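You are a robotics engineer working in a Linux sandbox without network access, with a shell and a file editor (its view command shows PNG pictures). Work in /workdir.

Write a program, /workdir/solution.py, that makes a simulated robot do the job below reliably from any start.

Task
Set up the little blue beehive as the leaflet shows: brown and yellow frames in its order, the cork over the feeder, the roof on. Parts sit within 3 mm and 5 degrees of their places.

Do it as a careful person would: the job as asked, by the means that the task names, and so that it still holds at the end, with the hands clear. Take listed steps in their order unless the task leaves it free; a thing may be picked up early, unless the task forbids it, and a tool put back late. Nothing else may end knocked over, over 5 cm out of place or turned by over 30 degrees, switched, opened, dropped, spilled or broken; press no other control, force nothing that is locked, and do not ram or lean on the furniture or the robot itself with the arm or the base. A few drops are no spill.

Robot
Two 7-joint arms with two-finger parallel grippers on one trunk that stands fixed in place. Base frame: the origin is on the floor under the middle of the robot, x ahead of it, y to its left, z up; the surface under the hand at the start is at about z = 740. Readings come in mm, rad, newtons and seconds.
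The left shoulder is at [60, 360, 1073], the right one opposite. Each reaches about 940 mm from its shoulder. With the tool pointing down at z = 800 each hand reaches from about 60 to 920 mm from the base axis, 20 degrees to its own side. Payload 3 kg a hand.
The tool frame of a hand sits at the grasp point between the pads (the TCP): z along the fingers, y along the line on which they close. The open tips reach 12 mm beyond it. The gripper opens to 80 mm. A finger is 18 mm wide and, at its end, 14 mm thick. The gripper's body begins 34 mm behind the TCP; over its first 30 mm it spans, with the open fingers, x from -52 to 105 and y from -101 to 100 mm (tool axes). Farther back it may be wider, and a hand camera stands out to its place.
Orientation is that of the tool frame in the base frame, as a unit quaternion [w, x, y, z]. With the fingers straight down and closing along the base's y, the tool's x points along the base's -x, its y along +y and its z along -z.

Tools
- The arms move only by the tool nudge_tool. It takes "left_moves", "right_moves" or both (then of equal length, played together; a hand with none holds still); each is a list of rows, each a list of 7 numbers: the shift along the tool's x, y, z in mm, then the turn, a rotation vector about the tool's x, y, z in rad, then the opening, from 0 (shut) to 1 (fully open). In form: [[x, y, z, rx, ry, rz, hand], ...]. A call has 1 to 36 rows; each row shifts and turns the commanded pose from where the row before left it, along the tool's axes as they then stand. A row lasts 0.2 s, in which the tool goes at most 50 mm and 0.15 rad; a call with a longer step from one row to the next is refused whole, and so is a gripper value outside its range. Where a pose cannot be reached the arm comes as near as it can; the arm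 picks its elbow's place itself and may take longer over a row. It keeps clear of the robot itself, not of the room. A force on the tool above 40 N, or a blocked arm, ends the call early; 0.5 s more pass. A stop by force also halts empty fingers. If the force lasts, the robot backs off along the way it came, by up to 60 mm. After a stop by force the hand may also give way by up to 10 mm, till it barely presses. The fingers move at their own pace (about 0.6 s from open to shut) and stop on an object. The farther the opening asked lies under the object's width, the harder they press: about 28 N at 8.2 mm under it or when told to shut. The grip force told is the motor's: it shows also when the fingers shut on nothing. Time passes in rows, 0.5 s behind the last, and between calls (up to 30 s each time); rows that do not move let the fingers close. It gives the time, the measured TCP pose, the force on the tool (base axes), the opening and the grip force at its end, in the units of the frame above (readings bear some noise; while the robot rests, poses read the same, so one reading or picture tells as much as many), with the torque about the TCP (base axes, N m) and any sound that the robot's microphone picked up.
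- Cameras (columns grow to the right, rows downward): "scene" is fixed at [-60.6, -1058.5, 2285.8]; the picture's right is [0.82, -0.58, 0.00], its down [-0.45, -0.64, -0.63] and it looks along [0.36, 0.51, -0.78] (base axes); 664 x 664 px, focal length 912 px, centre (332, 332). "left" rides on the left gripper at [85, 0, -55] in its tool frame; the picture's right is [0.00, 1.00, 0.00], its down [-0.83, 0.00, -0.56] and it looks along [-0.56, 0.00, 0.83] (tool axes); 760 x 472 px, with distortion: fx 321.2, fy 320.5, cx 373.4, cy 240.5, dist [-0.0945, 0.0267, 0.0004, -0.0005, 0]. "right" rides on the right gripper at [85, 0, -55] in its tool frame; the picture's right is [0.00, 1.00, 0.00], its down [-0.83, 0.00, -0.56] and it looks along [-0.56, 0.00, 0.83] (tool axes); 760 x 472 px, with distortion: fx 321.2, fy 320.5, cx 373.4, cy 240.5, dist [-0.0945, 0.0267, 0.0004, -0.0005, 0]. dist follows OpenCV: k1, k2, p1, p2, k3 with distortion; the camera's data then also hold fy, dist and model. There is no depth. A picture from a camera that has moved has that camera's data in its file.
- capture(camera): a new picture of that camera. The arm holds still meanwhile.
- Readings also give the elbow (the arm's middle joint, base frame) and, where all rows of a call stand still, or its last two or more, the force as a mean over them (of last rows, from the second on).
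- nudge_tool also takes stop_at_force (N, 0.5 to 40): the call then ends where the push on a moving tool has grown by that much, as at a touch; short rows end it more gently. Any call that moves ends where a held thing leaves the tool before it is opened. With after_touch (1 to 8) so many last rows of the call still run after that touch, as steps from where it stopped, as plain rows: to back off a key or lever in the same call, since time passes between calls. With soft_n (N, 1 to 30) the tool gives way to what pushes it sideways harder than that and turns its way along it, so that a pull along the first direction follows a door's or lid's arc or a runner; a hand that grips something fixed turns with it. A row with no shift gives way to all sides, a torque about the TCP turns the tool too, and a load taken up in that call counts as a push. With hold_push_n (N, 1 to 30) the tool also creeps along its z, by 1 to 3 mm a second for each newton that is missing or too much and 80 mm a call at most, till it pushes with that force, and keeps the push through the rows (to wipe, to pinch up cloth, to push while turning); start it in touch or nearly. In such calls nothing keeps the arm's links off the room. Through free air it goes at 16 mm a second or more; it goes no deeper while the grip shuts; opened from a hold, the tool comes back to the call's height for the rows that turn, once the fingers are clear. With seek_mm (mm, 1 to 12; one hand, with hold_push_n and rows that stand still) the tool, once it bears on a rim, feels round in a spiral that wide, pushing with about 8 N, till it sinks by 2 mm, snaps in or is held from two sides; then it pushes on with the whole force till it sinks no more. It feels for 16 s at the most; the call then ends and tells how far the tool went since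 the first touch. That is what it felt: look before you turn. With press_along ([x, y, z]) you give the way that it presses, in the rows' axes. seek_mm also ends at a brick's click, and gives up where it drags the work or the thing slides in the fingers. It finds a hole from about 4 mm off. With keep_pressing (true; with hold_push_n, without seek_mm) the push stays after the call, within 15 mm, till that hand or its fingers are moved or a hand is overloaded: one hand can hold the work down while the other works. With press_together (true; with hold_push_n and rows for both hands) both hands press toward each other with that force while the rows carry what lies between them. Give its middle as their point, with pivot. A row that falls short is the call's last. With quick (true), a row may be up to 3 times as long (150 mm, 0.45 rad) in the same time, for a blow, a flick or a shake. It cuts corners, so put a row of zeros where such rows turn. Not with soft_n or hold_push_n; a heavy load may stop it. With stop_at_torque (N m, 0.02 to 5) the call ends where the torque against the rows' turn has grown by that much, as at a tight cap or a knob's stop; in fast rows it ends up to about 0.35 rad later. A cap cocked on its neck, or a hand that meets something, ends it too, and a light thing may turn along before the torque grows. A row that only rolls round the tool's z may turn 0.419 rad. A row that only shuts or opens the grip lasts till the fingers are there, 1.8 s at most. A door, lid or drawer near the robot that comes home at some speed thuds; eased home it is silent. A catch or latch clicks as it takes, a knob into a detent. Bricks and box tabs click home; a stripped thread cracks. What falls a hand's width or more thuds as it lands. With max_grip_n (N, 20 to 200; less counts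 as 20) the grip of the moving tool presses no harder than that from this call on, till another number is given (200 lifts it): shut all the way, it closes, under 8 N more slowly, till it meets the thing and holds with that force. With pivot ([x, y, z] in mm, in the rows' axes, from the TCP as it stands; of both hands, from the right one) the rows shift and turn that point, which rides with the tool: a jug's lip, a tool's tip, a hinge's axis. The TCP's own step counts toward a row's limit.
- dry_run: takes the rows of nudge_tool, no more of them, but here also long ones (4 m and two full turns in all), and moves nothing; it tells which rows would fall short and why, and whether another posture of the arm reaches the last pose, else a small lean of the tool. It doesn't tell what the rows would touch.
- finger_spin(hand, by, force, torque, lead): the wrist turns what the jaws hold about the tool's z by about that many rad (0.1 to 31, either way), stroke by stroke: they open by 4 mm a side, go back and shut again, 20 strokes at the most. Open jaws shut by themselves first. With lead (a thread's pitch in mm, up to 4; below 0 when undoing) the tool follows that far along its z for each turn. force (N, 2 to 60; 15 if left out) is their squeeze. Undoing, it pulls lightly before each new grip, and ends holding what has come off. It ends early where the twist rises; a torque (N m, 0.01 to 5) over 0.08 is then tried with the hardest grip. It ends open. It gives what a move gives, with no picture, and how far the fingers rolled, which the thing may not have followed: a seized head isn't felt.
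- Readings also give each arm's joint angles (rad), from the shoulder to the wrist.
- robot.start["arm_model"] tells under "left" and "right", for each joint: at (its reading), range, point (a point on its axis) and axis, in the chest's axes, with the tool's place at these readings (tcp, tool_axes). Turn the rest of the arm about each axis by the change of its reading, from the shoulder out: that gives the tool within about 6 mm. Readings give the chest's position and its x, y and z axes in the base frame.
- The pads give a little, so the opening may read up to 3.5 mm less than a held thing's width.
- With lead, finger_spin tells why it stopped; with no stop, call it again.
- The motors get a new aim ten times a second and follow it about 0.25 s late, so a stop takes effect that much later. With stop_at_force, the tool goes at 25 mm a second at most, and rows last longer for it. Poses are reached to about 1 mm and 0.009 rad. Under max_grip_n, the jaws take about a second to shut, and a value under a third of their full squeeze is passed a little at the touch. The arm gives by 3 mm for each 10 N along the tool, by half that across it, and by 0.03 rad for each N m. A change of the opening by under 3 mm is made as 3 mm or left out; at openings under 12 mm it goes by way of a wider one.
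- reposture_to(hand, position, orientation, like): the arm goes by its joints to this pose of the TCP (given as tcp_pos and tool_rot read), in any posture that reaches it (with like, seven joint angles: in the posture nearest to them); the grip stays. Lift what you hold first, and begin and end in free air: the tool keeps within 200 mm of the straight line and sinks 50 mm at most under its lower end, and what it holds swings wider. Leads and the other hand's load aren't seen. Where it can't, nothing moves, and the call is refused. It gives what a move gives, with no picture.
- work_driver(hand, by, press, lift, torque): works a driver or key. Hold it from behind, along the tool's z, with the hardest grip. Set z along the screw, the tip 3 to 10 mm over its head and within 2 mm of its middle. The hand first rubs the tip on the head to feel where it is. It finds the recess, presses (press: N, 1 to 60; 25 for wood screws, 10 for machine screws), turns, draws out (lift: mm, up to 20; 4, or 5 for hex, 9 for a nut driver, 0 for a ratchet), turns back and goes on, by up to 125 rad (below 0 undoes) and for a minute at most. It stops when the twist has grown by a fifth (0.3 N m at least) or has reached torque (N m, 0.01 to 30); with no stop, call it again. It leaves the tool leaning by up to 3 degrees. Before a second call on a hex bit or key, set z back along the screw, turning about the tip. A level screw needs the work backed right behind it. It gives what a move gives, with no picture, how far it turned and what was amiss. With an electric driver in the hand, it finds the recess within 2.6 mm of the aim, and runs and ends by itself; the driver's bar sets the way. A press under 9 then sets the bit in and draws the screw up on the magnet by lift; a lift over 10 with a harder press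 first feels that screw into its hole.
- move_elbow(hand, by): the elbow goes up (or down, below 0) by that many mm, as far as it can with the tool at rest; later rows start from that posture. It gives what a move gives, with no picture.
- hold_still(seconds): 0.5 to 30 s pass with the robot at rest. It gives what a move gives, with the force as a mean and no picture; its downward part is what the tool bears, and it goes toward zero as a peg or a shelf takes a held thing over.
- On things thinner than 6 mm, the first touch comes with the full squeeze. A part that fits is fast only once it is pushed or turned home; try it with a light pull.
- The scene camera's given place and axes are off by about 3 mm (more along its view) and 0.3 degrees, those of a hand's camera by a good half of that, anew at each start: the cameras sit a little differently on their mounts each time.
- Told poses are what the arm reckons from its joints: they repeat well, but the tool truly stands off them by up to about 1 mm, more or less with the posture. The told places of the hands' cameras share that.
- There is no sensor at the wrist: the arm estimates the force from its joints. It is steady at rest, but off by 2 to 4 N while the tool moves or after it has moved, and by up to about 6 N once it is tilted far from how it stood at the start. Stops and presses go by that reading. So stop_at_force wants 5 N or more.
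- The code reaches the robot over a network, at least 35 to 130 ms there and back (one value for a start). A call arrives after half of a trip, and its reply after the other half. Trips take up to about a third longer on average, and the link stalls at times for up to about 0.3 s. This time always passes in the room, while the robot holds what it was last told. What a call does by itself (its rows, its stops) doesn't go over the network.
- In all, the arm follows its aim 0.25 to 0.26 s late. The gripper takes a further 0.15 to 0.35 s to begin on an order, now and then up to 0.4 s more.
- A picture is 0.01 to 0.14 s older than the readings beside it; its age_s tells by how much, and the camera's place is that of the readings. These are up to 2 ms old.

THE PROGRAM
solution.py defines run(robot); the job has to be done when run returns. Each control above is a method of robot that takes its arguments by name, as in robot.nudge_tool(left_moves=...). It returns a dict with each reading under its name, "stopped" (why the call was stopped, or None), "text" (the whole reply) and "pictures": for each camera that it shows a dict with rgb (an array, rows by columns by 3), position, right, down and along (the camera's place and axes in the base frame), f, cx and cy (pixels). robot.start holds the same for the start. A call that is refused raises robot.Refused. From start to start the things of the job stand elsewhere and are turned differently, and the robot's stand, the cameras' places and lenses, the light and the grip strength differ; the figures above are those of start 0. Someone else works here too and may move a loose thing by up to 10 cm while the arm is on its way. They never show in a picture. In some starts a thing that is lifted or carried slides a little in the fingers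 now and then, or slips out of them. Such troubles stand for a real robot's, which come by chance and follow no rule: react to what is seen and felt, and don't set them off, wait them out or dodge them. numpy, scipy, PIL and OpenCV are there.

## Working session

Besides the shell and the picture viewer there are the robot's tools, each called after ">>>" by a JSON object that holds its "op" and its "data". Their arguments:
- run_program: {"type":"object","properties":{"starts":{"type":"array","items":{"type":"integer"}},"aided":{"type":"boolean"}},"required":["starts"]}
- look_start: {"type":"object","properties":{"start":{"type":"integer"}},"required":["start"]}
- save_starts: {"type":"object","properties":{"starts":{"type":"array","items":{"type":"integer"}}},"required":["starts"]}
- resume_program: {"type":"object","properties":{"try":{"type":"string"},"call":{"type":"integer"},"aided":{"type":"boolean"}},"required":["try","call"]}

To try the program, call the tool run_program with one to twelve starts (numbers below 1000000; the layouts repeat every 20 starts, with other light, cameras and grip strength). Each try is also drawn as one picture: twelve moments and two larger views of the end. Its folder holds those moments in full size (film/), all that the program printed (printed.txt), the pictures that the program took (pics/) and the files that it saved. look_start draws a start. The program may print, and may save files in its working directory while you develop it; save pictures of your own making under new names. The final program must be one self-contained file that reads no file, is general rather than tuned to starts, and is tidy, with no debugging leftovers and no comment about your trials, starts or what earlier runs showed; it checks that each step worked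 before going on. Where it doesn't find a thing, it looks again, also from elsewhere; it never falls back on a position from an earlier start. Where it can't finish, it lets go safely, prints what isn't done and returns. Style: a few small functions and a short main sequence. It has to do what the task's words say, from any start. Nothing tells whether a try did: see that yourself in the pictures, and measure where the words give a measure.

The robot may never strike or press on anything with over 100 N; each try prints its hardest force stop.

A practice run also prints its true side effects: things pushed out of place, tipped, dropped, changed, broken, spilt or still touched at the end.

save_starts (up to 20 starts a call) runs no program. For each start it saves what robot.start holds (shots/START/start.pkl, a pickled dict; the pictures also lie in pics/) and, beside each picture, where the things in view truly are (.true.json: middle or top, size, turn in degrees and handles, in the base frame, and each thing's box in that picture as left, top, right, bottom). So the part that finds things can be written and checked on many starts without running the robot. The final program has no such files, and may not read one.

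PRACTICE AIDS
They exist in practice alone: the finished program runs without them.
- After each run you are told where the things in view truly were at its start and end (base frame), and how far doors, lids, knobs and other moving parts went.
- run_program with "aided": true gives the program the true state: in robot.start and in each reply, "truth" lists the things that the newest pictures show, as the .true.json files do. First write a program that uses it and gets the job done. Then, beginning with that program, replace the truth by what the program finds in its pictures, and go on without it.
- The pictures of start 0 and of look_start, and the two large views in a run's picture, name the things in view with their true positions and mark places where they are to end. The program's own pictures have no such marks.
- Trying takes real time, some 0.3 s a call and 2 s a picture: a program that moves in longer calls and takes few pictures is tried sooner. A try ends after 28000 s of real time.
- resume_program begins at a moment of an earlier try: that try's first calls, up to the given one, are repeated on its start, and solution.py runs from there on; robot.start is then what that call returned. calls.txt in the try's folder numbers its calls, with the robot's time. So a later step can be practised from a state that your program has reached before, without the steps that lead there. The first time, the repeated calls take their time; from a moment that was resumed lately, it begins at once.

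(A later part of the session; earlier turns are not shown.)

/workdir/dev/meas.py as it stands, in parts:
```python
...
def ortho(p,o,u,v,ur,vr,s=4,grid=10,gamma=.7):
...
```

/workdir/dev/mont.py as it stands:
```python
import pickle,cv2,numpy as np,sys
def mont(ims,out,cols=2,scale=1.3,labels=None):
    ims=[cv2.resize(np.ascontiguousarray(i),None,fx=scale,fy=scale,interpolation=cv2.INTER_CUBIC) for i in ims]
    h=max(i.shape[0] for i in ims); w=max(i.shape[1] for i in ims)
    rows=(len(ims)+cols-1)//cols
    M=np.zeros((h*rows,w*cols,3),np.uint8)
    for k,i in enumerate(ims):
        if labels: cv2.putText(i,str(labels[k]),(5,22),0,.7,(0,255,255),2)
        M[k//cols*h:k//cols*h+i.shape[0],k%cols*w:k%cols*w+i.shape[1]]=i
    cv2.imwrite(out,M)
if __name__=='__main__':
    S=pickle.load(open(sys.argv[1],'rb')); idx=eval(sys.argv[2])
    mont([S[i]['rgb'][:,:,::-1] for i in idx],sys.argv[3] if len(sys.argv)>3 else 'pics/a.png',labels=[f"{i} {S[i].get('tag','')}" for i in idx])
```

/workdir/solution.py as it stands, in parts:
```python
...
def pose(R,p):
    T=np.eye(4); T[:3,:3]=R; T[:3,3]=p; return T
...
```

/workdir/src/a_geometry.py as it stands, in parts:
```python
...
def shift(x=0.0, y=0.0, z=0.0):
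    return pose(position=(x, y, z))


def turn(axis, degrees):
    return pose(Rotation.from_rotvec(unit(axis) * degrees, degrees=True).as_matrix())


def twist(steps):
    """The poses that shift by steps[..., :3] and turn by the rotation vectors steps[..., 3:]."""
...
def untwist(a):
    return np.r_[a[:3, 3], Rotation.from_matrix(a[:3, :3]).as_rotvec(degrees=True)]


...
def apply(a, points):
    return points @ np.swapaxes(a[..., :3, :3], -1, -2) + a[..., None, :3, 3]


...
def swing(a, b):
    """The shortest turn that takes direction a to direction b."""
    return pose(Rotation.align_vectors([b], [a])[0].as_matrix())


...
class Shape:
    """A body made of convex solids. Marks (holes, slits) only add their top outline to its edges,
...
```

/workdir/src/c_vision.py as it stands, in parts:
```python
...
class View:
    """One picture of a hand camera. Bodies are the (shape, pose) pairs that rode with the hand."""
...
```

View /workdir/pics/a.png

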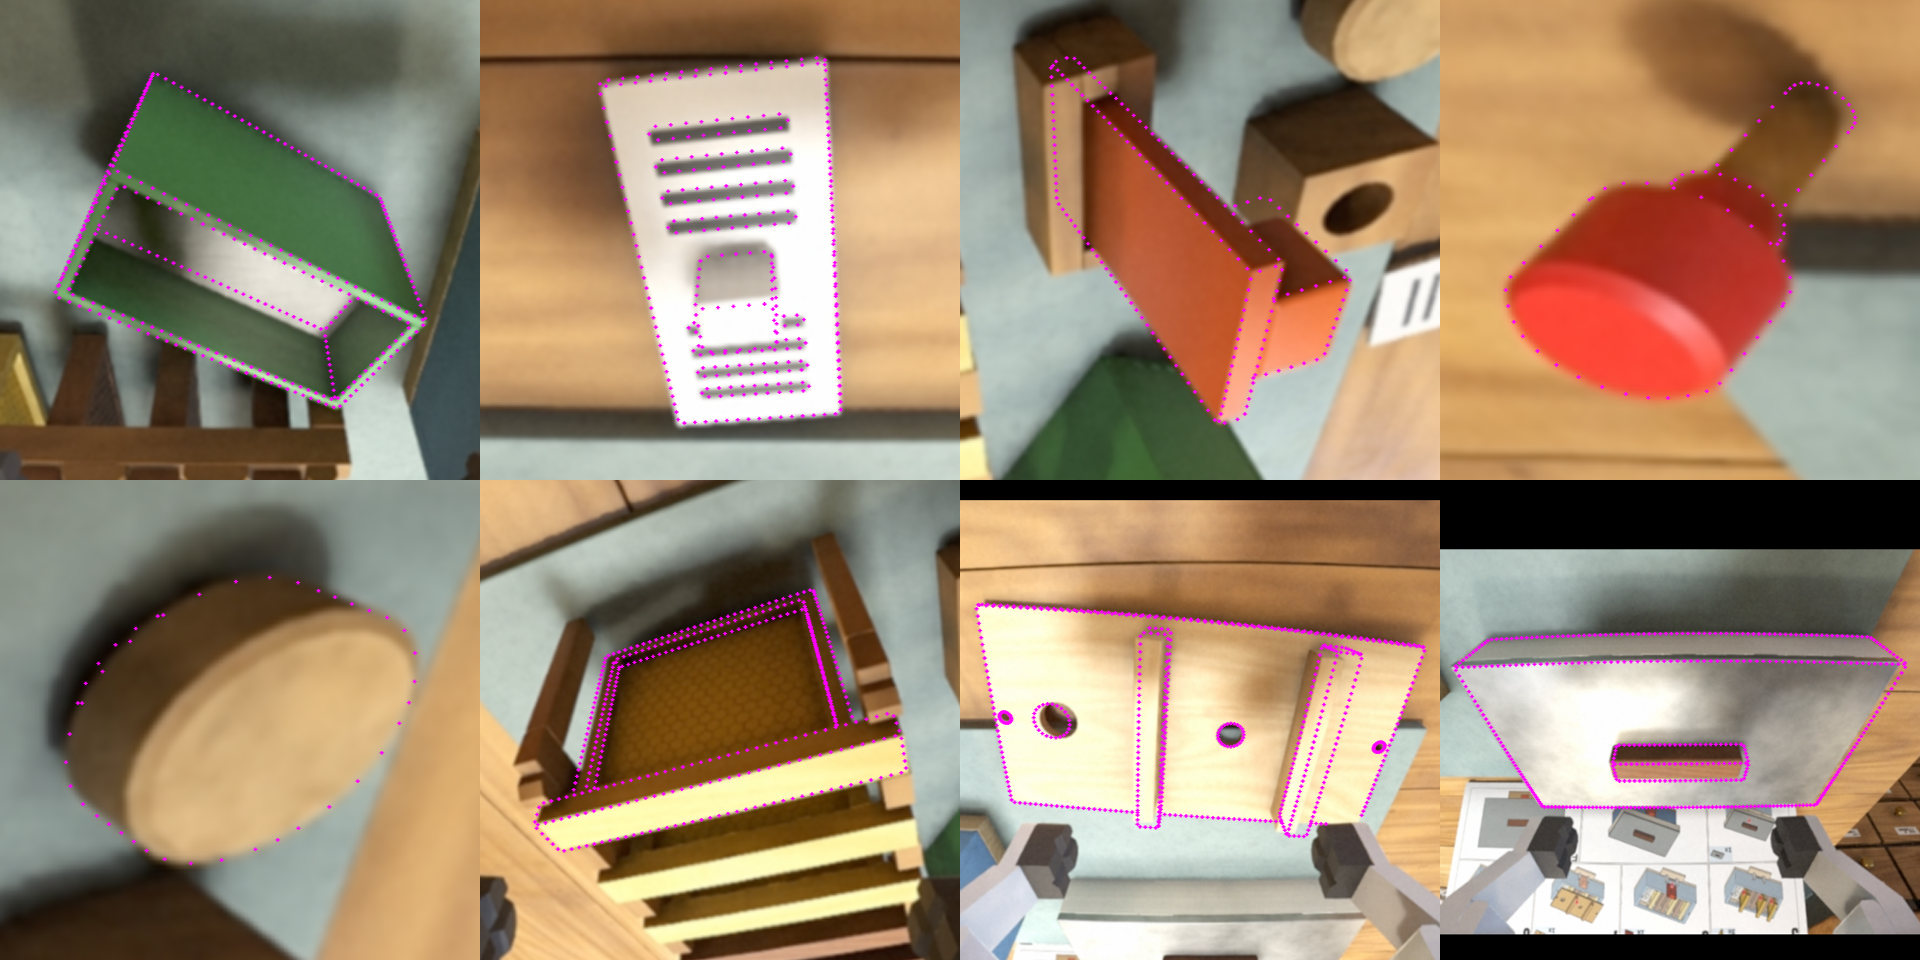

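View /workdir/pics/b.png

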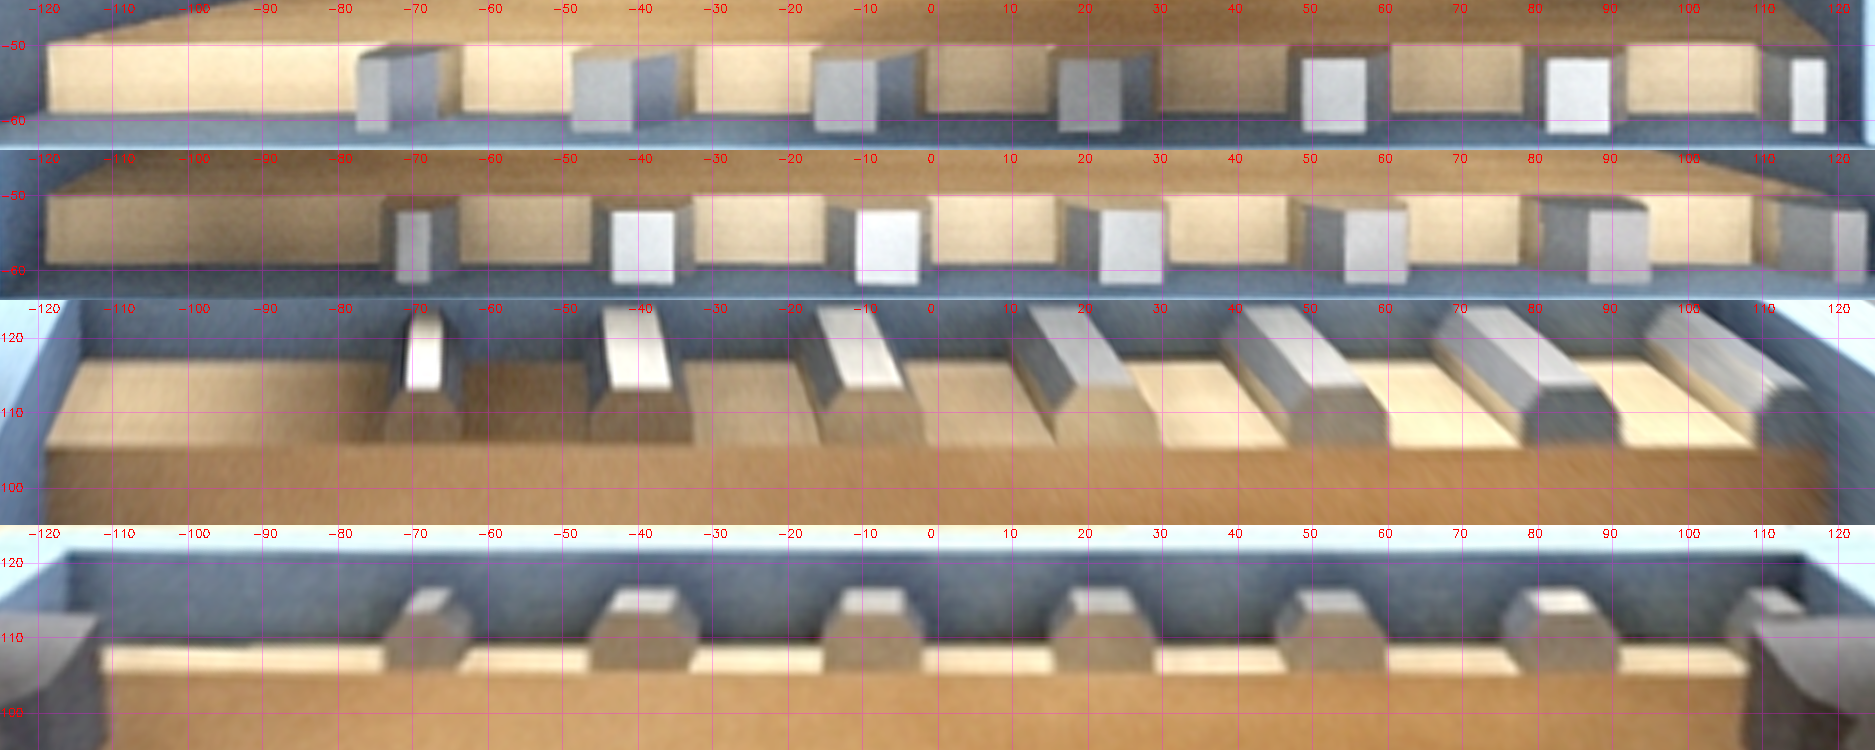

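```bash
cd /workdir; cat > /tmp/a.py <<'E'
import sys; sys.path.insert(0,'dev')
from lib import *
from meas import ortho
W,U,C=pickle.load(open('/tmp/cal7.pkl','rb'))
def o(p,T,z,ur,vr,s): return ortho(p,apply(T,np.array([[0,0,z*1.]]))[0],T[:3,1],T[:3,0],ur,vr,s=s,gamma=1 if T is C else .6)
M=shift(695,110,752)
a=np.hstack([o(U[0],C,8,(-135,135),(-72,72),3.5),o(U[0],C,30,(-135,135),(-72,72),3.5)])
b=np.hstack([o(W[15],M,93,(-440,-190),(-20,120),4.5),o(W[6],M,20,(-430,-345),(-160,-20),4.5)[:,:382],o(W[6],M,34,(-430,-345),(-160,-20),4.5)[:,:382]])
c=np.hstack([ortho(W[16],[695-14,110,752],[0,1,0],[0,0,1],(-440,-190),(0,100),s=4.5,gamma=.6),ortho(W[17],[695,-311,752],[1,0,0],[0,0,1],(-20,120),(0,100),s=4.5,gamma=.6)])
w=max(i.shape[1] for i in (a,b,c))
cv2.imwrite('pics/a.png',np.vstack([np.pad(i,((0,0),(0,w-i.shape[1]),(0,0))) for i in (a,b,c)]))
E
python3 /tmp/a.py
```

```text
(no output)
```

View /workdir/pics/a.png

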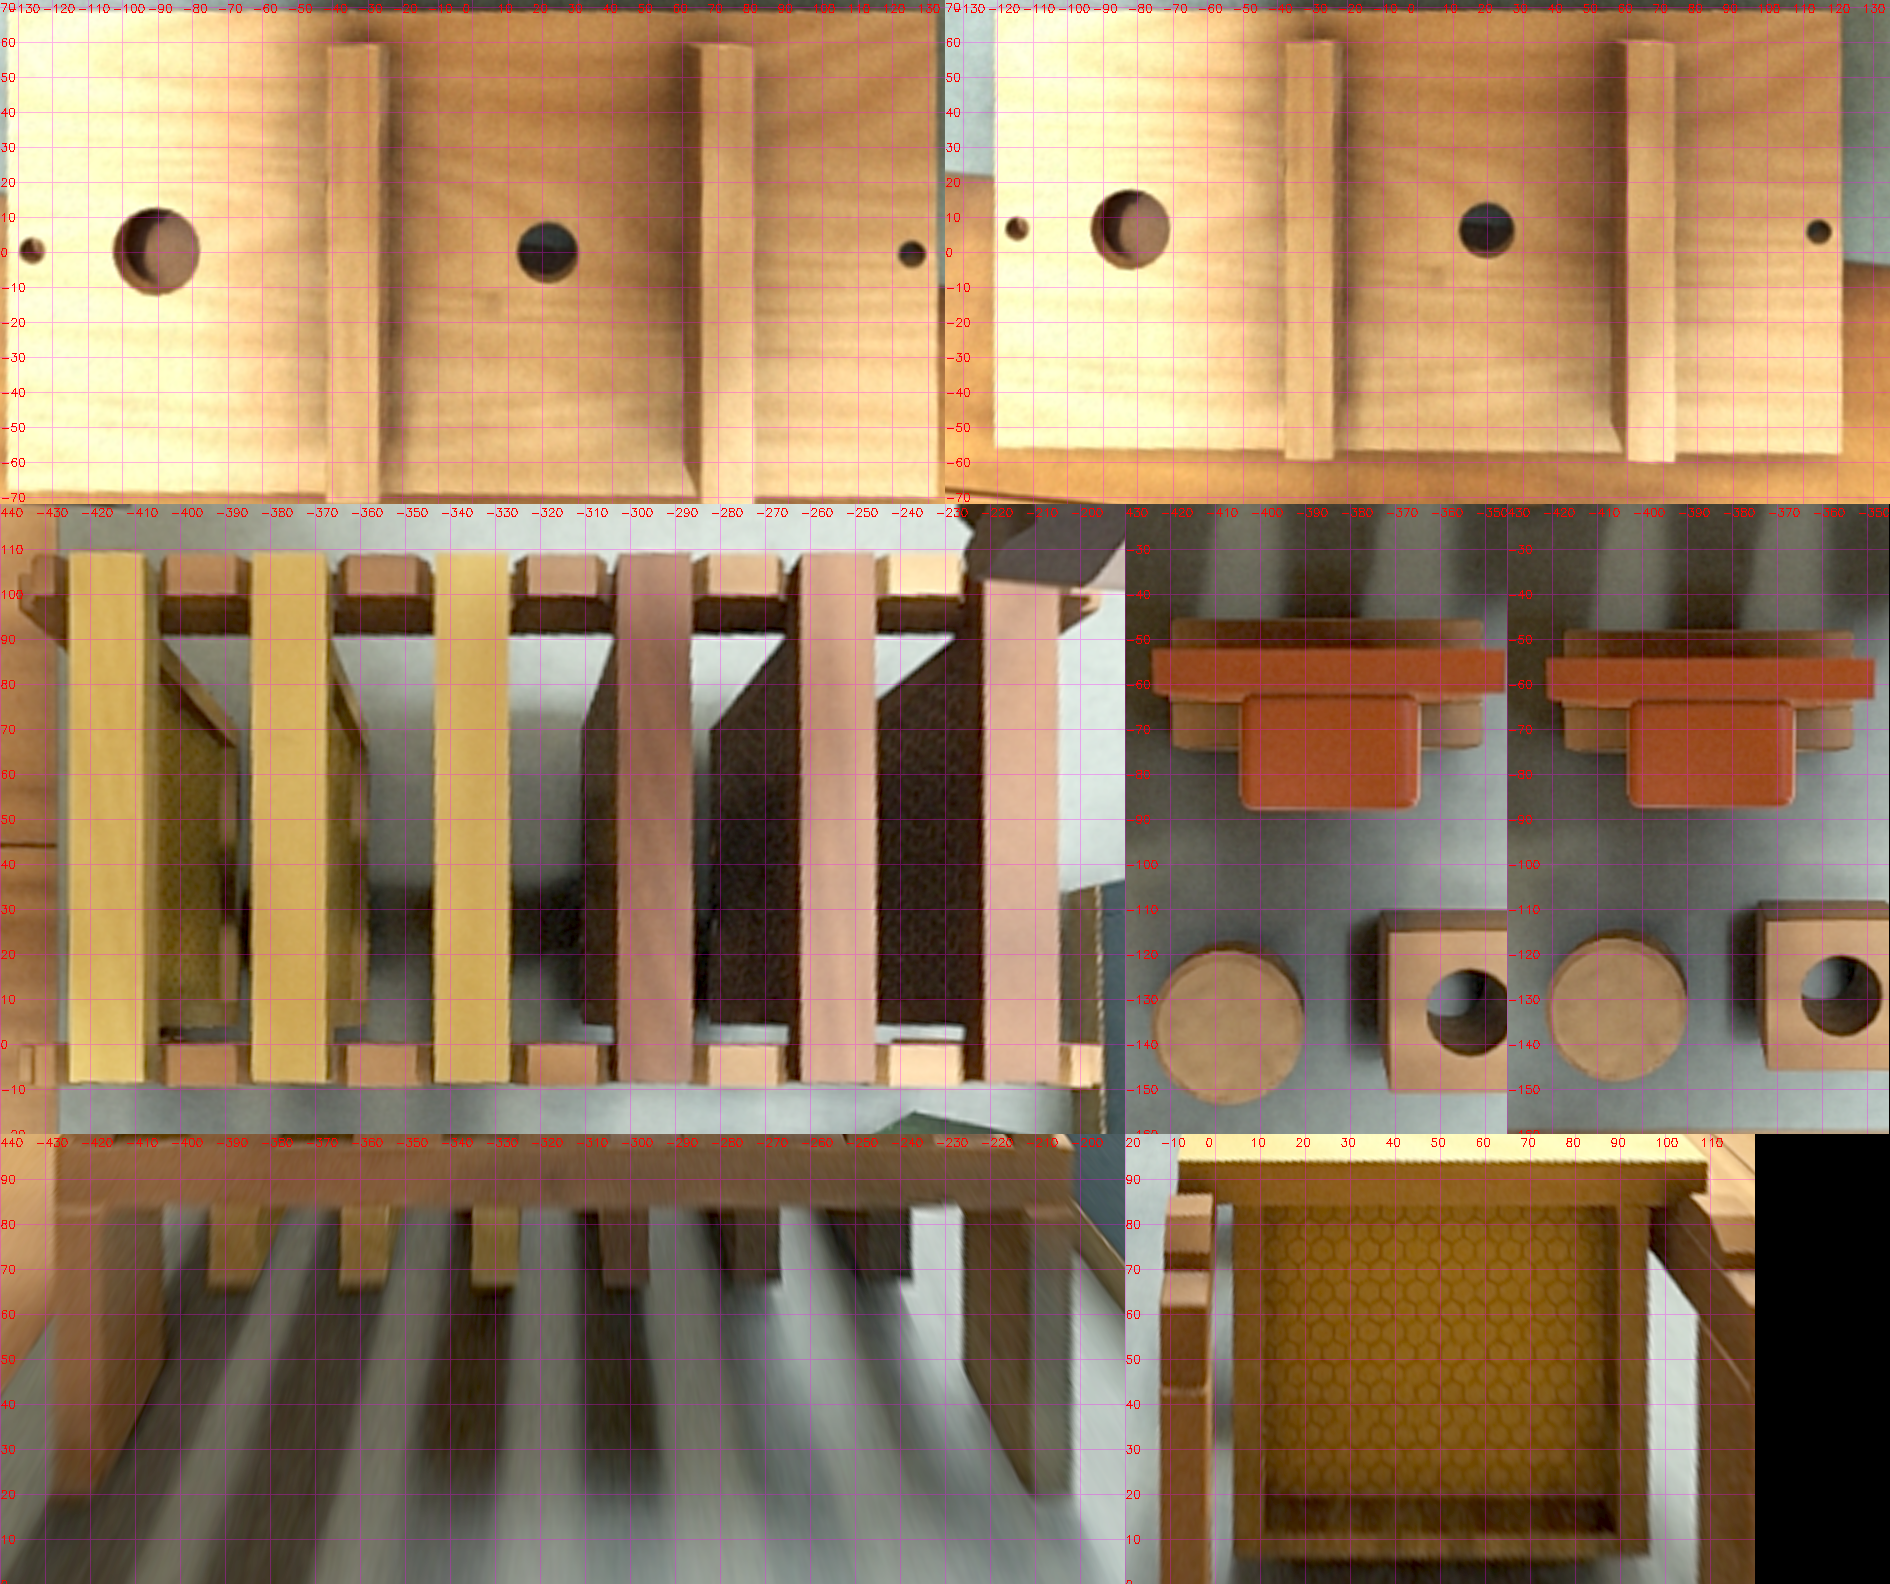

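```bash
cd /workdir
cat > src/b_models.py <<'E'


# ---------------------------------------------------------------- the kit
# The hive's axes: origin under the middle of its body, entrance toward -x, feeder toward -y.

def pair(solid, axis):
    """A solid and its mirror image across an axis."""
    return [solid, solid * (1 - 2 * axis)]


SLOTS = (100, 69, 38, 7, -24, -55)
RACK_SLOTS = [shift(50, -215 - 40 * k, 6) for k in range(6)]

HIVE = Shape(
    [box(69, 133, (0, 16)), *pair(box((59, 69), 133, (16, 119)), X), *pair(box(59, (119, 133), (16, 119)), Y),
     *pair(box((50, 59), 119, (16, 106)), X), box(50, (-71, -66), (16, 49)), box((-105, -69), 60, (0, 10)),
     *pair(box((-79, -77), (20, 34.5), (10, 55)), Y)],
    blanks=[*pair(rod((3, 119), (3, 130), (1.5, 133), y=126), Y), *pair(box((50, 59), (-74, 119), (106, 112)), X),
            *pair(box((-77, -69), (27, 34.5), (10, 55)), Y)], spacing=4)
BOARD = Shape(
    [box(175, 470, (-12, 0)), box((-74, -46), (-420, -350), (0, 20)), box((-146, -112), (-373, -339), (0, 34)),
     *[box((x, x + 9), (-435, -195), (76, 88)) for x in (-9, 100)],
     *[box((x, x + 9), (y, y + 10), (0, 76)) for x in (-9, 100) for y in (-435, -205)]], spacing=8)
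FEEDER = Shape([*pair(box(48, (19, 22), (0, 74)), Y), *pair(box((45, 48), 19, (0, 74)), X), box(45, 19, (0, 41))])
LID = Shape([box(48, 22, (4, 7.5)), box(6, 8.5, (7.5, 26))], blanks=[box(44, 18, (0, 4))],
            marks=[m for x in (15, 22, 29, 36) for m in pair(box((x - 1.5, x + 1.5), 14, (7, 7.5)), X)])
FRAME = Shape([box(58, 8, (82, 91)), *pair(box((39, 46), 6, (0, 82)), X), box(39, 6, (0, 6))],
              blanks=[box(39, 2, (6, 82))])
GATE = Shape([box(3, 25, (0, 92)), box((-20, -3), 13, (66, 91))])
CROWN = Shape([box(69, 133, (0, 8)), box(60, (-36, -22), (8, 30)), box(60, (62, 76), (8, 30))], spacing=4,
              marks=[rod((r, 0), (r, 8), y=y) for r, y in ((3.8, -126), (3.8, 126), (12.2, -90), (8.7, 22))])
CORK = Shape([rod((17, 8), (17, 23), (15.5, 24)), rod((11, 0), (11, 8))])
PLUG = Shape([rod((13, 30), (13, 45), (11.5, 46)), rod((7.5, 22), (7.5, 30)), rod((5, 0), (5, 22))])
ROOF = Shape([box(80.5, 144.5, (0, 44)), box(10, 50, (44, 64))], spacing=4)

FINGER = Shape([box(9, (0, 14), (-6, 12)), np.vstack([box(9.5, (0, 15), (-6, -5)), box(10.5, (8, 27), (-42, -34))])])
PALM = Shape([np.vstack([box(20, 101, (-35, -34)), box(32, 104, (-100, -60))]), rod((50, -100), (55, -260))], spacing=8)
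CAMERA = Shape([box((65, 107), 20, (-78, -34)), box((20, 70), 10, (-115, -60))], spacing=8)
E
cat > src/d_arm.py <<'E'


# ---------------------------------------------------------------- the arms

DOWN = turn(Y, 180)
LENS = np.array([85.0, 0.0, -55.0])


class Trouble(Exception):
    """A step went wrong; the message tells how."""


def upright(position, yaw=0.0, lean=0.0):
    """A tool pose with the fingers down, leaning away from the camera's side by lean."""
    return shift(*position) @ turn(Z, yaw) @ turn(Y, -lean) @ DOWN


def hand_bodies(tool, opening):
    """The fingers and the palm as (shape, pose) pairs."""
    return [(FINGER, tool @ turn(Z, side) @ shift(y=opening / 2)) for side in (0, 180)] + [(PALM, tool)]


class Arm:
    def __init__(self, robot, name):
        self.robot, self.name, self.reading = robot, name, robot.start
        self.side = 1 if name == "left" else -1
        chest = np.array(robot.start["chest position"])
        self.shoulder = chest + np.array(robot.start["arm_model"][name]["point"][0]) @ robot.start["chest axes"]
        self.opening = 80.0
        self.mount = np.eye(4)

    @property
    def tool(self):
        rotation = Rotation.from_quat(np.roll(self.reading[self.name + "_tool_rot"], -1))
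        return pose(rotation.as_matrix(), self.reading[self.name + "_tcp_pos"])

    @property
    def width(self):
        return self.reading[self.name + "_grip_width"]

    def bearing(self, position):
        return np.degrees(np.arctan2(*(position[:2] - self.shoulder[:2])[::-1]))

    def coordinates(self, tool):
        """A pose as position, tilt and yaw, with the yaw counted within the wrist's range."""
        tilt = swing(-Z, tool[:3, 2])
        yaw = untwist(inv(tilt) @ tool @ DOWN)[5]
        middle = self.bearing(tool[:3, 3]) - 45 * self.side
        return np.r_[tool[:3, 3], untwist(tilt)[3:5], middle + (yaw - middle + 180) % 360 - 180]

    def rows(self, start, goals, pace):
        """Rows from start through the goals, at most pace mm and 7 degrees each."""
        path = [start]
        for goal in goals:
            a, b = self.coordinates(path[-1]), self.coordinates(goal)
            count = int(max(np.linalg.norm((b - a)[:3]) / pace, np.linalg.norm((b - a)[3:]) / 7)) + 1
            path += [twist([*c[:5], 0]) @ turn(Z, c[5]) @ DOWN for c in np.linspace(a, b, count + 1)[1:]]
        steps = [untwist(inv(a) @ b) for a, b in zip(path, path[1:])]
        return [[*s[:3].tolist(), *np.radians(s[3:]).tolist(), self.opening / 80] for s in steps]

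    def play(self, rows, **options):
        for first in range(0, len(rows), 36):
            self.reading = self.robot.nudge_tool(**{self.name + "_moves": rows[first:first + 36]}, **options)
            if self.reading["stopped"]:
                break
        return self.reading["stopped"]

    def still(self, count):
        return [[0, 0, 0, 0, 0, 0, self.opening / 80]] * count

    def move(self, *goals, pace=40, **options):
        return self.play(self.rows(self.tool, goals, pace) + self.still(1), **options)

    def look(self):
        picture = self.robot.capture(camera=self.name)["pictures"][self.name]
        return View(picture, self.mount, hand_bodies(self.tool, self.width))

    def vantage(self, target, height, yaw, slant=25):
        """A tool pose at a height from which the camera sees target slant degrees off the vertical."""
        back = (height - LENS[2] - target[2]) * np.tan(np.radians(slant)) - LENS[0]
        return shift(target[0], target[1], height) @ turn(Z, yaw) @ shift(-back) @ DOWN
E
cat > /tmp/main.py <<'E'
import pickle
def run(robot):
    L,R=Arm(robot,'left'),Arm(robot,'right'); shots=[]; T={}
    def snap(a,tag):
        r=robot.capture(camera=a.name); shots.append(dict(r['pictures'][a.name],cam=a.name,tag=tag,truth=r['truth'],tcp=a.tool,width=a.width))
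        for t in r['truth']:
            if 'centre' in t: T[t['name']]=np.array(t['centre'])
    def go(a,G):
        s=a.move(G); e=untwist(inv(G)@a.tool)
        if s or abs(e).max()>1.5: print(a.name,s,G[:3,3].round(),e.round(1))
    park=lambda a: go(a,upright([380,450*a.side,1100]))
    park(L)
    for a in (R,L):
        for y in (400,130):
            go(a,upright([570,y*a.side,1090],0,-14)); snap(a,'survey')
        H=T['hive body']+[18,0,50]
        for yaw in (-50,20,90):
            go(a,a.vantage(H,1010,a.bearing(H)-yaw*a.side,28)); snap(a,'hive')
        for n in (['hive feeder','feeder lid','entrance gate','cork bung','queen cell plug'] if a is R else ['crown board','hive roof']):
            for yaw in (45,-45):
                go(a,a.vantage(T[n],940 if a is R else 990,a.bearing(T[n])+yaw,28)); snap(a,n)
        park(a)
    G=upright([650,100,1000],0,0)
    for k in range(6):
        if k==3: G=G@twist([1,-.7,.4,0,0,.5])
        L.move(G); print(untwist(inv(G)@L.tool).round(2))
    L.play(L.still(3)); print(untwist(inv(G)@L.tool).round(2))
    pickle.dump(shots,open('shots.pkl','wb'))
E
cat src/[a-d]*.py /tmp/main.py > solution.py
```

```text
(no output)
```

>>> {"op": "run_program", "data": {"starts": [0,14], "aided": true}}

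```text
start 0: the program ran to its end; ended at 95 s after 58 calls; force stops 0; side effects: none; picture: runs/006_start0/film.png
truly, at the start (base frame, mm): yellow foundation frame middle [795.0, -425.0, 803.0], turned -90.0 degrees; brown comb frame middle [795.0, -305.0, 803.0], turned -90.0 degrees; yellow foundation frame middle [795.0, -465.0, 803.0], turned -90.0 degrees; brown comb frame middle [795.0, -345.0, 803.0], turned -90.0 degrees; brown comb frame middle [795.0, -385.0, 803.0], turned -90.0 degrees; yellow foundation frame middle [795.0, -505.0, 803.0], turned -90.0 degrees; hive feeder middle [526.0, -324.0, 783.0], turned -101.0 degrees; feeder lid middle [551.0, -568.0, 760.0], turned 162.0 degrees; entrance gate middle [683.0, -442.0, 773.0], turned 15.0 degrees; crown board middle [594.0, 313.0, 767.0], turned 127.0 degrees; queen cell plug middle [550.0, -490.0, 763.0], turned 83.0 degrees; cork bung middle [532.0, -420.0, 752.0], turned 65.0 degrees; hive roof middle [832.0, 230.0, 784.0], turned -90.0 degrees; hive body middle [687.0, -90.0, 818.0], turned -90.0 degrees
truly, at the end (base frame, mm): yellow foundation frame middle [795.0, -425.0, 803.0], turned -90.0 degrees; brown comb frame middle [795.0, -305.0, 803.0], turned -90.0 degrees; yellow foundation frame middle [795.0, -465.0, 803.0], turned -90.0 degrees; brown comb frame middle [795.0, -345.0, 803.0], turned -90.0 degrees; brown comb frame middle [795.0, -385.0, 803.0], turned -90.0 degrees; yellow foundation frame middle [795.0, -505.0, 803.0], turned -90.0 degrees; hive feeder middle [526.0, -324.0, 783.0], turned -101.0 degrees; feeder lid middle [551.0, -568.0, 760.0], turned 162.0 degrees; entrance gate middle [683.0, -442.0, 773.0], turned 15.0 degrees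; crown board middle [594.0, 313.0, 767.0], turned 127.0 degrees; queen cell plug middle [550.0, -490.0, 763.0], turned 83.0 degrees; cork bung middle [532.0, -420.0, 752.0], turned 65.0 degrees; hive roof middle [832.0, 230.0, 784.0], turned -90.0 degrees; hive body middle [687.0, -90.0, 818.0], turned -90.0 degrees; hive parts board middle [745.0, -90.0, 793.0], turned -90.0 degrees; hive leaflet middle [1048.0, 163.0, 873.0], turned -90.0 degrees
left None [ 380.  450. 1100.] [ 1.3 -1.9  0.   0.2  0.  -0.3]
[-0.2   0.2   1.9  -0.11 -0.23  0.  ]
[-0.2   0.2  -0.1  -0.34  0.23  0.  ]
[ 0.4  -0.6  -0.1   0.34  0.   -0.  ]
[-0.6   0.11 -0.6  -0.12 -0.34 -0.04]
[ 0.11  0.6   0.3   0.    0.34 -0.04]
[ 0.1  -0.5   0.4   0.34 -0.   -0.04]
[ 0.1  -0.5   0.4   0.34 -0.   -0.04]

start 14: the program ran to its end; ended at 90 s after 58 calls; force stops 0; side effects: none; picture: runs/006_start14/film.png
truly, at the start (base frame, mm): yellow foundation frame middle [795.0, -275.0, 803.0], turned -90.0 degrees; brown comb frame middle [795.0, -155.0, 803.0], turned -90.0 degrees; yellow foundation frame middle [795.0, -315.0, 803.0], turned -90.0 degrees; brown comb frame middle [795.0, -195.0, 803.0], turned -90.0 degrees; brown comb frame middle [795.0, -235.0, 803.0], turned -90.0 degrees; yellow foundation frame middle [795.0, -355.0, 803.0], turned -90.0 degrees; hive feeder middle [534.0, -34.0, 784.0], turned -50.0 degrees; feeder lid middle [539.0, -184.0, 755.0], turned -12.0 degrees; entrance gate middle [630.0, -427.0, 757.0], turned 67.0 degrees; crown board middle [575.0, 322.0, 767.0], turned -173.0 degrees; queen cell plug middle [645.0, -251.0, 775.0], turned 44.0 degrees; cork bung middle [573.0, -300.0, 764.0], turned 7.0 degrees; hive roof middle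 [832.0, 380.0, 784.0], turned -90.0 degrees; hive body middle [687.0, 60.0, 818.0], turned -90.0 degrees; hive parts board middle [745.0, 60.0, 793.0], turned -90.0 degrees
truly, at the end (base frame, mm): yellow foundation frame middle [795.0, -275.0, 803.0], turned -90.0 degrees; brown comb frame middle [795.0, -155.0, 803.0], turned -90.0 degrees; yellow foundation frame middle [795.0, -315.0, 803.0], turned -90.0 degrees; brown comb frame middle [795.0, -195.0, 803.0], turned -90.0 degrees; brown comb frame middle [795.0, -235.0, 803.0], turned -90.0 degrees; yellow foundation frame middle [795.0, -355.0, 803.0], turned -90.0 degrees; hive feeder middle [534.0, -34.0, 784.0], turned -50.0 degrees; feeder lid middle [539.0, -184.0, 755.0], turned -12.0 degrees; entrance gate middle [630.0, -427.0, 757.0], turned 67.0 degrees; crown board middle [575.0, 322.0, 767.0], turned -173.0 degrees; queen cell plug middle [645.0, -251.0, 775.0], turned 44.0 degrees; cork bung middle [573.0, -300.0, 764.0], turned 7.0 degrees; hive roof middle [832.0, 380.0, 784.0], turned -90.0 degrees; hive body middle [687.0, 60.0, 818.0], turned -90.0 degrees; hive parts board middle [745.0, 60.0, 793.0], turned -90.0 degrees
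[ 0.5  -0.2   0.7   0.11  0.34 -0.  ]
[ 0.    0.4  -0.3  -0.23 -0.23 -0.11]
[-0.1   0.2   0.4   0.11  0.23 -0.11]
[-0.11 -0.7  -0.7  -0.23 -0.11  0.3 ]
[ 0.7   0.09  0.8   0.23 -0.   -0.04]
[-0.4   0.5  -0.2   0.23 -0.   -0.16]
[-0.3   0.5  -0.3   0.23 -0.   -0.04]
```

```bash
cd /workdir; python3 - <<'E'
s=open('/tmp/main.py').read()
i=s.index("    for k in range(6):"); j=s.index("    pickle.dump")
s=s[:i]+'''    L.move(G); G=L.tool; log=[]
    for d in [0.05,0.05,0.3,0.3,0.3,-0.3,-0.3,-.3,1,1,-1,-1,5,-5]:
        L.play([[d,0,0,0,0,0,1]]+L.still(2)); log.append((d,untwist(inv(G)@L.tool).round(2)))
    pickle.dump(log,open('servo.pkl','wb'))
'''+s[j:]
open('/tmp/main.py','w').write(s)
E
cat src/[a-d]*.py /tmp/main.py > solution.py
```

```text
(no output)
```

>>> {"op": "run_program", "data": {"starts": [3,6,9,10,15,16], "aided": true}}

```text
start 3: the program ran to its end; ended at 99 s after 66 calls; force stops 0; side effects: none; picture: runs/007_start3/film.png
truly, at the start (base frame, mm): yellow foundation frame middle [745.0, -325.0, 803.0], turned -90.0 degrees; brown comb frame middle [745.0, -205.0, 803.0], turned -90.0 degrees; yellow foundation frame middle [745.0, -365.0, 803.0], turned -90.0 degrees; brown comb frame middle [745.0, -245.0, 803.0], turned -90.0 degrees; brown comb frame middle [745.0, -285.0, 803.0], turned -90.0 degrees; yellow foundation frame middle [745.0, -405.0, 803.0], turned -90.0 degrees; hive feeder middle [595.0, -190.0, 789.0], turned -90.0 degrees; feeder lid middle [479.0, -165.0, 756.0], turned 145.0 degrees; entrance gate middle [470.0, -306.0, 745.0], turned -34.0 degrees; crown board middle [551.0, 331.0, 767.0], turned -61.0 degrees; queen cell plug middle [527.0, -387.0, 765.0], turned -89.0 degrees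; cork bung middle [570.0, -417.0, 764.0], turned -84.0 degrees; hive roof middle [782.0, 330.0, 784.0], turned -90.0 degrees; hive body middle [637.0, 10.0, 818.0], turned -90.0 degrees; hive leaflet middle [990.0, 245.0, 873.0], turned -92.0 degrees
truly, at the end (base frame, mm): yellow foundation frame middle [745.0, -325.0, 803.0], turned -90.0 degrees; brown comb frame middle [745.0, -205.0, 803.0], turned -90.0 degrees; yellow foundation frame middle [745.0, -365.0, 803.0], turned -90.0 degrees; brown comb frame middle [745.0, -245.0, 803.0], turned -90.0 degrees; brown comb frame middle [745.0, -285.0, 803.0], turned -90.0 degrees; yellow foundation frame middle [745.0, -405.0, 803.0], turned -90.0 degrees; hive feeder middle [595.0, -190.0, 789.0], turned -90.0 degrees; feeder lid middle [479.0, -165.0, 756.0], turned 145.0 degrees; entrance gate middle [470.0, -306.0, 745.0], turned -34.0 degrees; crown board middle [551.0, 331.0, 767.0], turned -61.0 degrees; queen cell plug middle [527.0, -387.0, 765.0], turned -89.0 degrees; cork bung middle [570.0, -417.0, 764.0], turned -84.0 degrees; hive roof middle [782.0, 330.0, 784.0], turned -90.0 degrees; hive body middle [637.0, 10.0, 818.0], turned -90.0 degrees; hive parts board middle [695.0, 10.0, 793.0], turned -90.0 degrees; hive leaflet middle [990.0, 245.0, 873.0], turned -92.0 degrees
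right None [ 570. -130. 1090.] [ 0.9  1.6  0.3 -0.1  0.1 -0.2]

start 6: the program ran to its end; ended at 100 s after 66 calls; force stops 0; side effects: none; picture: runs/007_start6/film.png
truly, at the start (base frame, mm): yellow foundation frame middle [795.0, -375.0, 803.0], turned -90.0 degrees; brown comb frame middle [795.0, -255.0, 803.0], turned -90.0 degrees; yellow foundation frame middle [795.0, -415.0, 803.0], turned -90.0 degrees; brown comb frame middle [795.0, -295.0, 803.0], turned -90.0 degrees; brown comb frame middle [795.0, -335.0, 803.0], turned -90.0 degrees; yellow foundation frame middle [795.0, -455.0, 803.0], turned -90.0 degrees; hive feeder middle [683.0, -236.0, 789.0], turned 4.0 degrees; feeder lid middle [549.0, -320.0, 761.0], turned 110.0 degrees; entrance gate middle [695.0, -343.0, 763.0], turned -63.0 degrees; crown board middle [589.0, 219.0, 767.0], turned -14.0 degrees; queen cell plug middle [526.0, -388.0, 763.0], turned 138.0 degrees; cork bung middle [599.0, -441.0, 764.0], turned 167.0 degrees; hive roof middle [832.0, 280.0, 784.0], turned -90.0 degrees; hive body middle [687.0, -40.0, 818.0], turned -90.0 degrees
truly, at the end (base frame, mm): yellow foundation frame middle [795.0, -375.0, 803.0], turned -90.0 degrees; brown comb frame middle [795.0, -255.0, 803.0], turned -90.0 degrees; yellow foundation frame middle [795.0, -415.0, 803.0], turned -90.0 degrees; brown comb frame middle [795.0, -295.0, 803.0], turned -90.0 degrees; brown comb frame middle [795.0, -335.0, 803.0], turned -90.0 degrees; yellow foundation frame middle [795.0, -455.0, 803.0], turned -90.0 degrees; hive feeder middle [683.0, -236.0, 789.0], turned 4.0 degrees; feeder lid middle [549.0, -320.0, 761.0], turned 110.0 degrees; entrance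 gate middle [695.0, -343.0, 763.0], turned -63.0 degrees; crown board middle [589.0, 219.0, 767.0], turned -14.0 degrees; queen cell plug middle [526.0, -388.0, 763.0], turned 138.0 degrees; cork bung middle [599.0, -441.0, 764.0], turned 167.0 degrees; hive roof middle [832.0, 280.0, 784.0], turned -90.0 degrees; hive body middle [687.0, -40.0, 818.0], turned -90.0 degrees; hive parts board middle [745.0, -40.0, 793.0], turned -90.0 degrees; hive leaflet middle [1034.0, 201.0, 873.0], turned -90.0 degrees
right None [ 523. -350.  940.] [ 0.1 -1.8  0.4  0.1  0.3 -0.3]
left None [535. 188. 990.] [ 0.6  0.2  1.7  0.4 -0.2 -0.2]
left None [ 380.  450. 1100.] [ 1.4 -1.8  1.4  0.5 -0.1 -0.6]

start 9: the program ran to its end; ended at 105 s after 66 calls; force stops 0; side effects: none; picture: runs/007_start9/film.png
truly, at the start (base frame, mm): yellow foundation frame middle [745.0, -275.0, 803.0], turned -90.0 degrees; brown comb frame middle [745.0, -155.0, 803.0], turned -90.0 degrees; yellow foundation frame middle [745.0, -315.0, 803.0], turned -90.0 degrees; brown comb frame middle [745.0, -195.0, 803.0], turned -90.0 degrees; brown comb frame middle [745.0, -235.0, 803.0], turned -90.0 degrees; yellow foundation frame middle [745.0, -355.0, 803.0], turned -90.0 degrees; hive feeder middle [479.0, -125.0, 784.0], turned -64.0 degrees; feeder lid middle [625.0, -420.0, 762.0], turned 67.0 degrees; entrance gate middle [516.0, -208.0, 753.0], turned 90.0 degrees; crown board middle [521.0, 432.0, 767.0], turned -57.0 degrees; queen cell plug middle [492.0, -362.0, 763.0], turned -139.0 degrees; cork bung middle [479.0, -303.0, 752.0], turned -31.0 degrees; hive roof middle [782.0, 380.0, 784.0], turned -90.0 degrees; hive body middle [637.0, 60.0, 818.0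], turned -90.0 degrees; hive parts board middle [695.0, 60.0, 793.0], turned -90.0 degrees
truly, at the end (base frame, mm): yellow foundation frame middle [745.0, -275.0, 803.0], turned -90.0 degrees; brown comb frame middle [745.0, -155.0, 803.0], turned -90.0 degrees; yellow foundation frame middle [745.0, -315.0, 803.0], turned -90.0 degrees; brown comb frame middle [745.0, -195.0, 803.0], turned -90.0 degrees; brown comb frame middle [745.0, -235.0, 803.0], turned -90.0 degrees; yellow foundation frame middle [745.0, -355.0, 803.0], turned -90.0 degrees; hive feeder middle [479.0, -125.0, 784.0], turned -64.0 degrees; feeder lid middle [625.0, -420.0, 762.0], turned 67.0 degrees; entrance gate middle [516.0, -208.0, 753.0], turned 90.0 degrees; crown board middle [521.0, 432.0, 767.0], turned -57.0 degrees; queen cell plug middle [492.0, -362.0, 763.0], turned -139.0 degrees; cork bung middle [479.0, -303.0, 752.0], turned -31.0 degrees; hive roof middle [782.0, 380.0, 784.0], turned -90.0 degrees; hive body middle [637.0, 60.0, 818.0], turned -90.0 degrees; hive parts board middle [695.0, 60.0, 793.0], turned -90.0 degrees; hive leaflet middle [997.0, 307.0, 873.0], turned -91.0 degrees
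truly, parts that move: yellow gift box left front ear turns from 90 (shut) to 0 (open) degrees: -0 at the start, -0 to -0 on the way, -0 at the end
right None [ 496. -247.  940.] [-1.5  0.1  0.2  0.5 -0.4  0. ]

start 10: the program ran to its end; ended at 103 s after 66 calls; force stops 0; side effects: none; picture: runs/007_start10/film.png
truly, at the start (base frame, mm): yellow foundation frame middle [845.0, -375.0, 803.0], turned -90.0 degrees; brown comb frame middle [845.0, -255.0, 803.0], turned -90.0 degrees; yellow foundation frame middle [845.0, -415.0, 803.0], turned -90.0 degrees; brown comb frame middle [845.0, -295.0, 803.0], turned -90.0 degrees; brown comb frame middle [845.0, -335.0, 803.0], turned -90.0 degrees; yellow foundation frame middle [845.0, -455.0, 803.0], turned -90.0 degrees; hive feeder middle [696.0, -240.0, 789.0], turned -90.0 degrees; feeder lid middle [623.0, -319.0, 765.0], turned 116.0 degrees; entrance gate middle [613.0, -181.0, 753.0], turned 66.0 degrees; crown board middle [592.0, 235.0, 765.0], turned -170.0 degrees; queen cell plug middle [595.0, -418.0, 763.0], turned 22.0 degrees; cork bung middle [632.0, -487.0, 764.0], turned -79.0 degrees; hive roof middle [868.0, 333.0, 784.0], turned 97.0 degrees; hive body middle [737.0, -40.0, 818.0], turned -90.0 degrees
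truly, at the end (base frame, mm): yellow foundation frame middle [845.0, -375.0, 803.0], turned -90.0 degrees; brown comb frame middle [845.0, -255.0, 803.0], turned -90.0 degrees; yellow foundation frame middle [845.0, -415.0, 803.0], turned -90.0 degrees; brown comb frame middle [845.0, -295.0, 803.0], turned -90.0 degrees; brown comb frame middle [845.0, -335.0, 803.0], turned -90.0 degrees; yellow foundation frame middle [845.0, -455.0, 803.0], turned -90.0 degrees; hive feeder middle [696.0, -240.0, 789.0], turned -90.0 degrees; feeder lid middle [623.0, -319.0, 765.0], turned 116.0 degrees; entrance gate middle [613.0, -181.0, 753.0], turned 66.0 degrees; crown board middle [592.0, 235.0, 765.0], turned -170.0 degrees; queen cell plug middle [595.0, -418.0, 763.0], turned 22.0 degrees; cork bung middle [632.0, -487.0, 764.0], turned -79.0 degrees; hive roof middle [868.0, 333.0, 784.0], turned 97.0 degrees; hive body middle [737.0, -40.0, 818.0], turned -90.0 degrees; hive parts board middle [795.0, -40.0, 793.0], turned -90.0 degrees
left None [ 570.  130. 1090.] [ 1.9 -0.4  0.9 -0.1 -0.2  0.2]
left None [ 765.  -23. 1010.] [ -4.5  -8.8   1.1  -0.2   0.  -25.7]

start 15: the program ran to its end; ended at 100 s after 66 calls; force stops 0; side effects: none; picture: runs/007_start15/film.png
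truly, at the start (base frame, mm): yellow foundation frame middle [795.0, -225.0, 803.0], turned -90.0 degrees; brown comb frame middle [795.0, -105.0, 803.0], turned -90.0 degrees; yellow foundation frame middle [795.0, -265.0, 803.0], turned -90.0 degrees; brown comb frame middle [795.0, -145.0, 803.0], turned -90.0 degrees; brown comb frame middle [795.0, -185.0, 803.0], turned -90.0 degrees; yellow foundation frame middle [795.0, -305.0, 803.0], turned -90.0 degrees; hive feeder middle [596.0, -59.0, 789.0], turned -90.0 degrees; feeder lid middle [537.0, -170.0, 759.0], turned -144.0 degrees; entrance gate middle [681.0, -137.0, 757.0], turned -158.0 degrees; crown board middle [581.0, 483.0, 767.0], turned -138.0 degrees; queen cell plug middle [621.0, -313.0, 775.0], turned -148.0 degrees; cork bung middle [537.0, -280.0, 752.0], turned -170.0 degrees; hive roof middle [832.0, 430.0, 784.0], turned -90.0 degrees; hive body middle [687.0, 110.0, 818.0], turned -90.0 degrees; hive parts board middle [745.0, 110.0, 793.0], turned -90.0 degrees
truly, at the end (base frame, mm): yellow foundation frame middle [795.0, -225.0, 803.0], turned -90.0 degrees; brown comb frame middle [795.0, -105.0, 803.0], turned -90.0 degrees; yellow foundation frame middle [795.0, -265.0, 803.0], turned -90.0 degrees; brown comb frame middle [795.0, -145.0, 803.0], turned -90.0 degrees; brown comb frame middle [795.0, -185.0, 803.0], turned -90.0 degrees; yellow foundation frame middle [795.0, -305.0, 803.0], turned -90.0 degrees; hive feeder middle [596.0, -59.0, 789.0], turned -90.0 degrees; feeder lid middle [537.0, -170.0, 759.0], turned -144.0 degrees; entrance gate middle [681.0, -137.0, 757.0], turned -158.0 degrees; crown board middle [581.0, 483.0, 767.0], turned -138.0 degrees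; queen cell plug middle [621.0, -313.0, 775.0], turned -148.0 degrees; cork bung middle [537.0, -280.0, 752.0], turned -170.0 degrees; hive roof middle [832.0, 430.0, 784.0], turned -90.0 degrees; hive body middle [687.0, 110.0, 818.0], turned -90.0 degrees; hive parts board middle [745.0, 110.0, 793.0], turned -90.0 degrees
right None [ 717.   94. 1010.] [-2.1  4.2  1.1  0.3 -0.3 10.6]
left None [548. 430. 990.] [-1.7 -0.2  0.7  0.4 -0.2 -0. ]

start 16: the program ran to its end; ended at 99 s after 66 calls; force stops 0; side effects: none; picture: runs/007_start16/film.png
truly, at the start (base frame, mm): yellow foundation frame middle [745.0, -325.0, 803.0], turned -90.0 degrees; brown comb frame middle [745.0, -205.0, 803.0], turned -90.0 degrees; yellow foundation frame middle [745.0, -365.0, 803.0], turned -90.0 degrees; brown comb frame middle [745.0, -245.0, 803.0], turned -90.0 degrees; brown comb frame middle [745.0, -285.0, 803.0], turned -90.0 degrees; yellow foundation frame middle [745.0, -405.0, 803.0], turned -90.0 degrees; hive feeder middle [479.0, -224.0, 782.0], turned -23.0 degrees; feeder lid middle [609.0, -229.0, 765.0], turned -131.0 degrees; entrance gate middle [517.0, -436.0, 750.0], turned -43.0 degrees; crown board middle [529.0, 391.0, 767.0], turned 54.0 degrees; queen cell plug middle [499.0, -373.0, 763.0], turned 113.0 degrees; cork bung middle [575.0, -437.0, 764.0], turned 154.0 degrees; hive roof middle [782.0, 330.0, 784.0], turned -90.0 degrees; hive body middle [637.0, 10.0, 818.0], turned -90.0 degrees
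truly, at the end (base frame, mm): yellow foundation frame middle [745.0, -325.0, 803.0], turned -90.0 degrees; brown comb frame middle [745.0, -205.0, 803.0], turned -90.0 degrees; yellow foundation frame middle [745.0, -365.0, 803.0], turned -90.0 degrees; brown comb frame middle [745.0, -245.0, 803.0], turned -90.0 degrees; brown comb frame middle [745.0, -285.0, 803.0], turned -90.0 degrees; yellow foundation frame middle [745.0, -405.0, 803.0], turned -90.0 degrees; hive feeder middle [479.0, -224.0, 782.0], turned -23.0 degrees; feeder lid middle [609.0, -229.0, 765.0], turned -131.0 degrees; entrance gate middle [517.0, -436.0, 750.0], turned -43.0 degrees; crown board middle [529.0, 391.0, 767.0], turned 54.0 degrees; queen cell plug middle [499.0, -373.0, 763.0], turned 113.0 degrees; cork bung middle [575.0, -437.0, 764.0], turned 154.0 degrees; hive roof middle [782.0, 330.0, 784.0], turned -90.0 degrees; hive body middle [637.0, 10.0, 818.0], turned -90.0 degrees; hive parts board middle [695.0, 10.0, 793.0], turned -90.0 degrees; hive leaflet middle [994.0, 267.0, 873.0], turned -89.0 degrees
```

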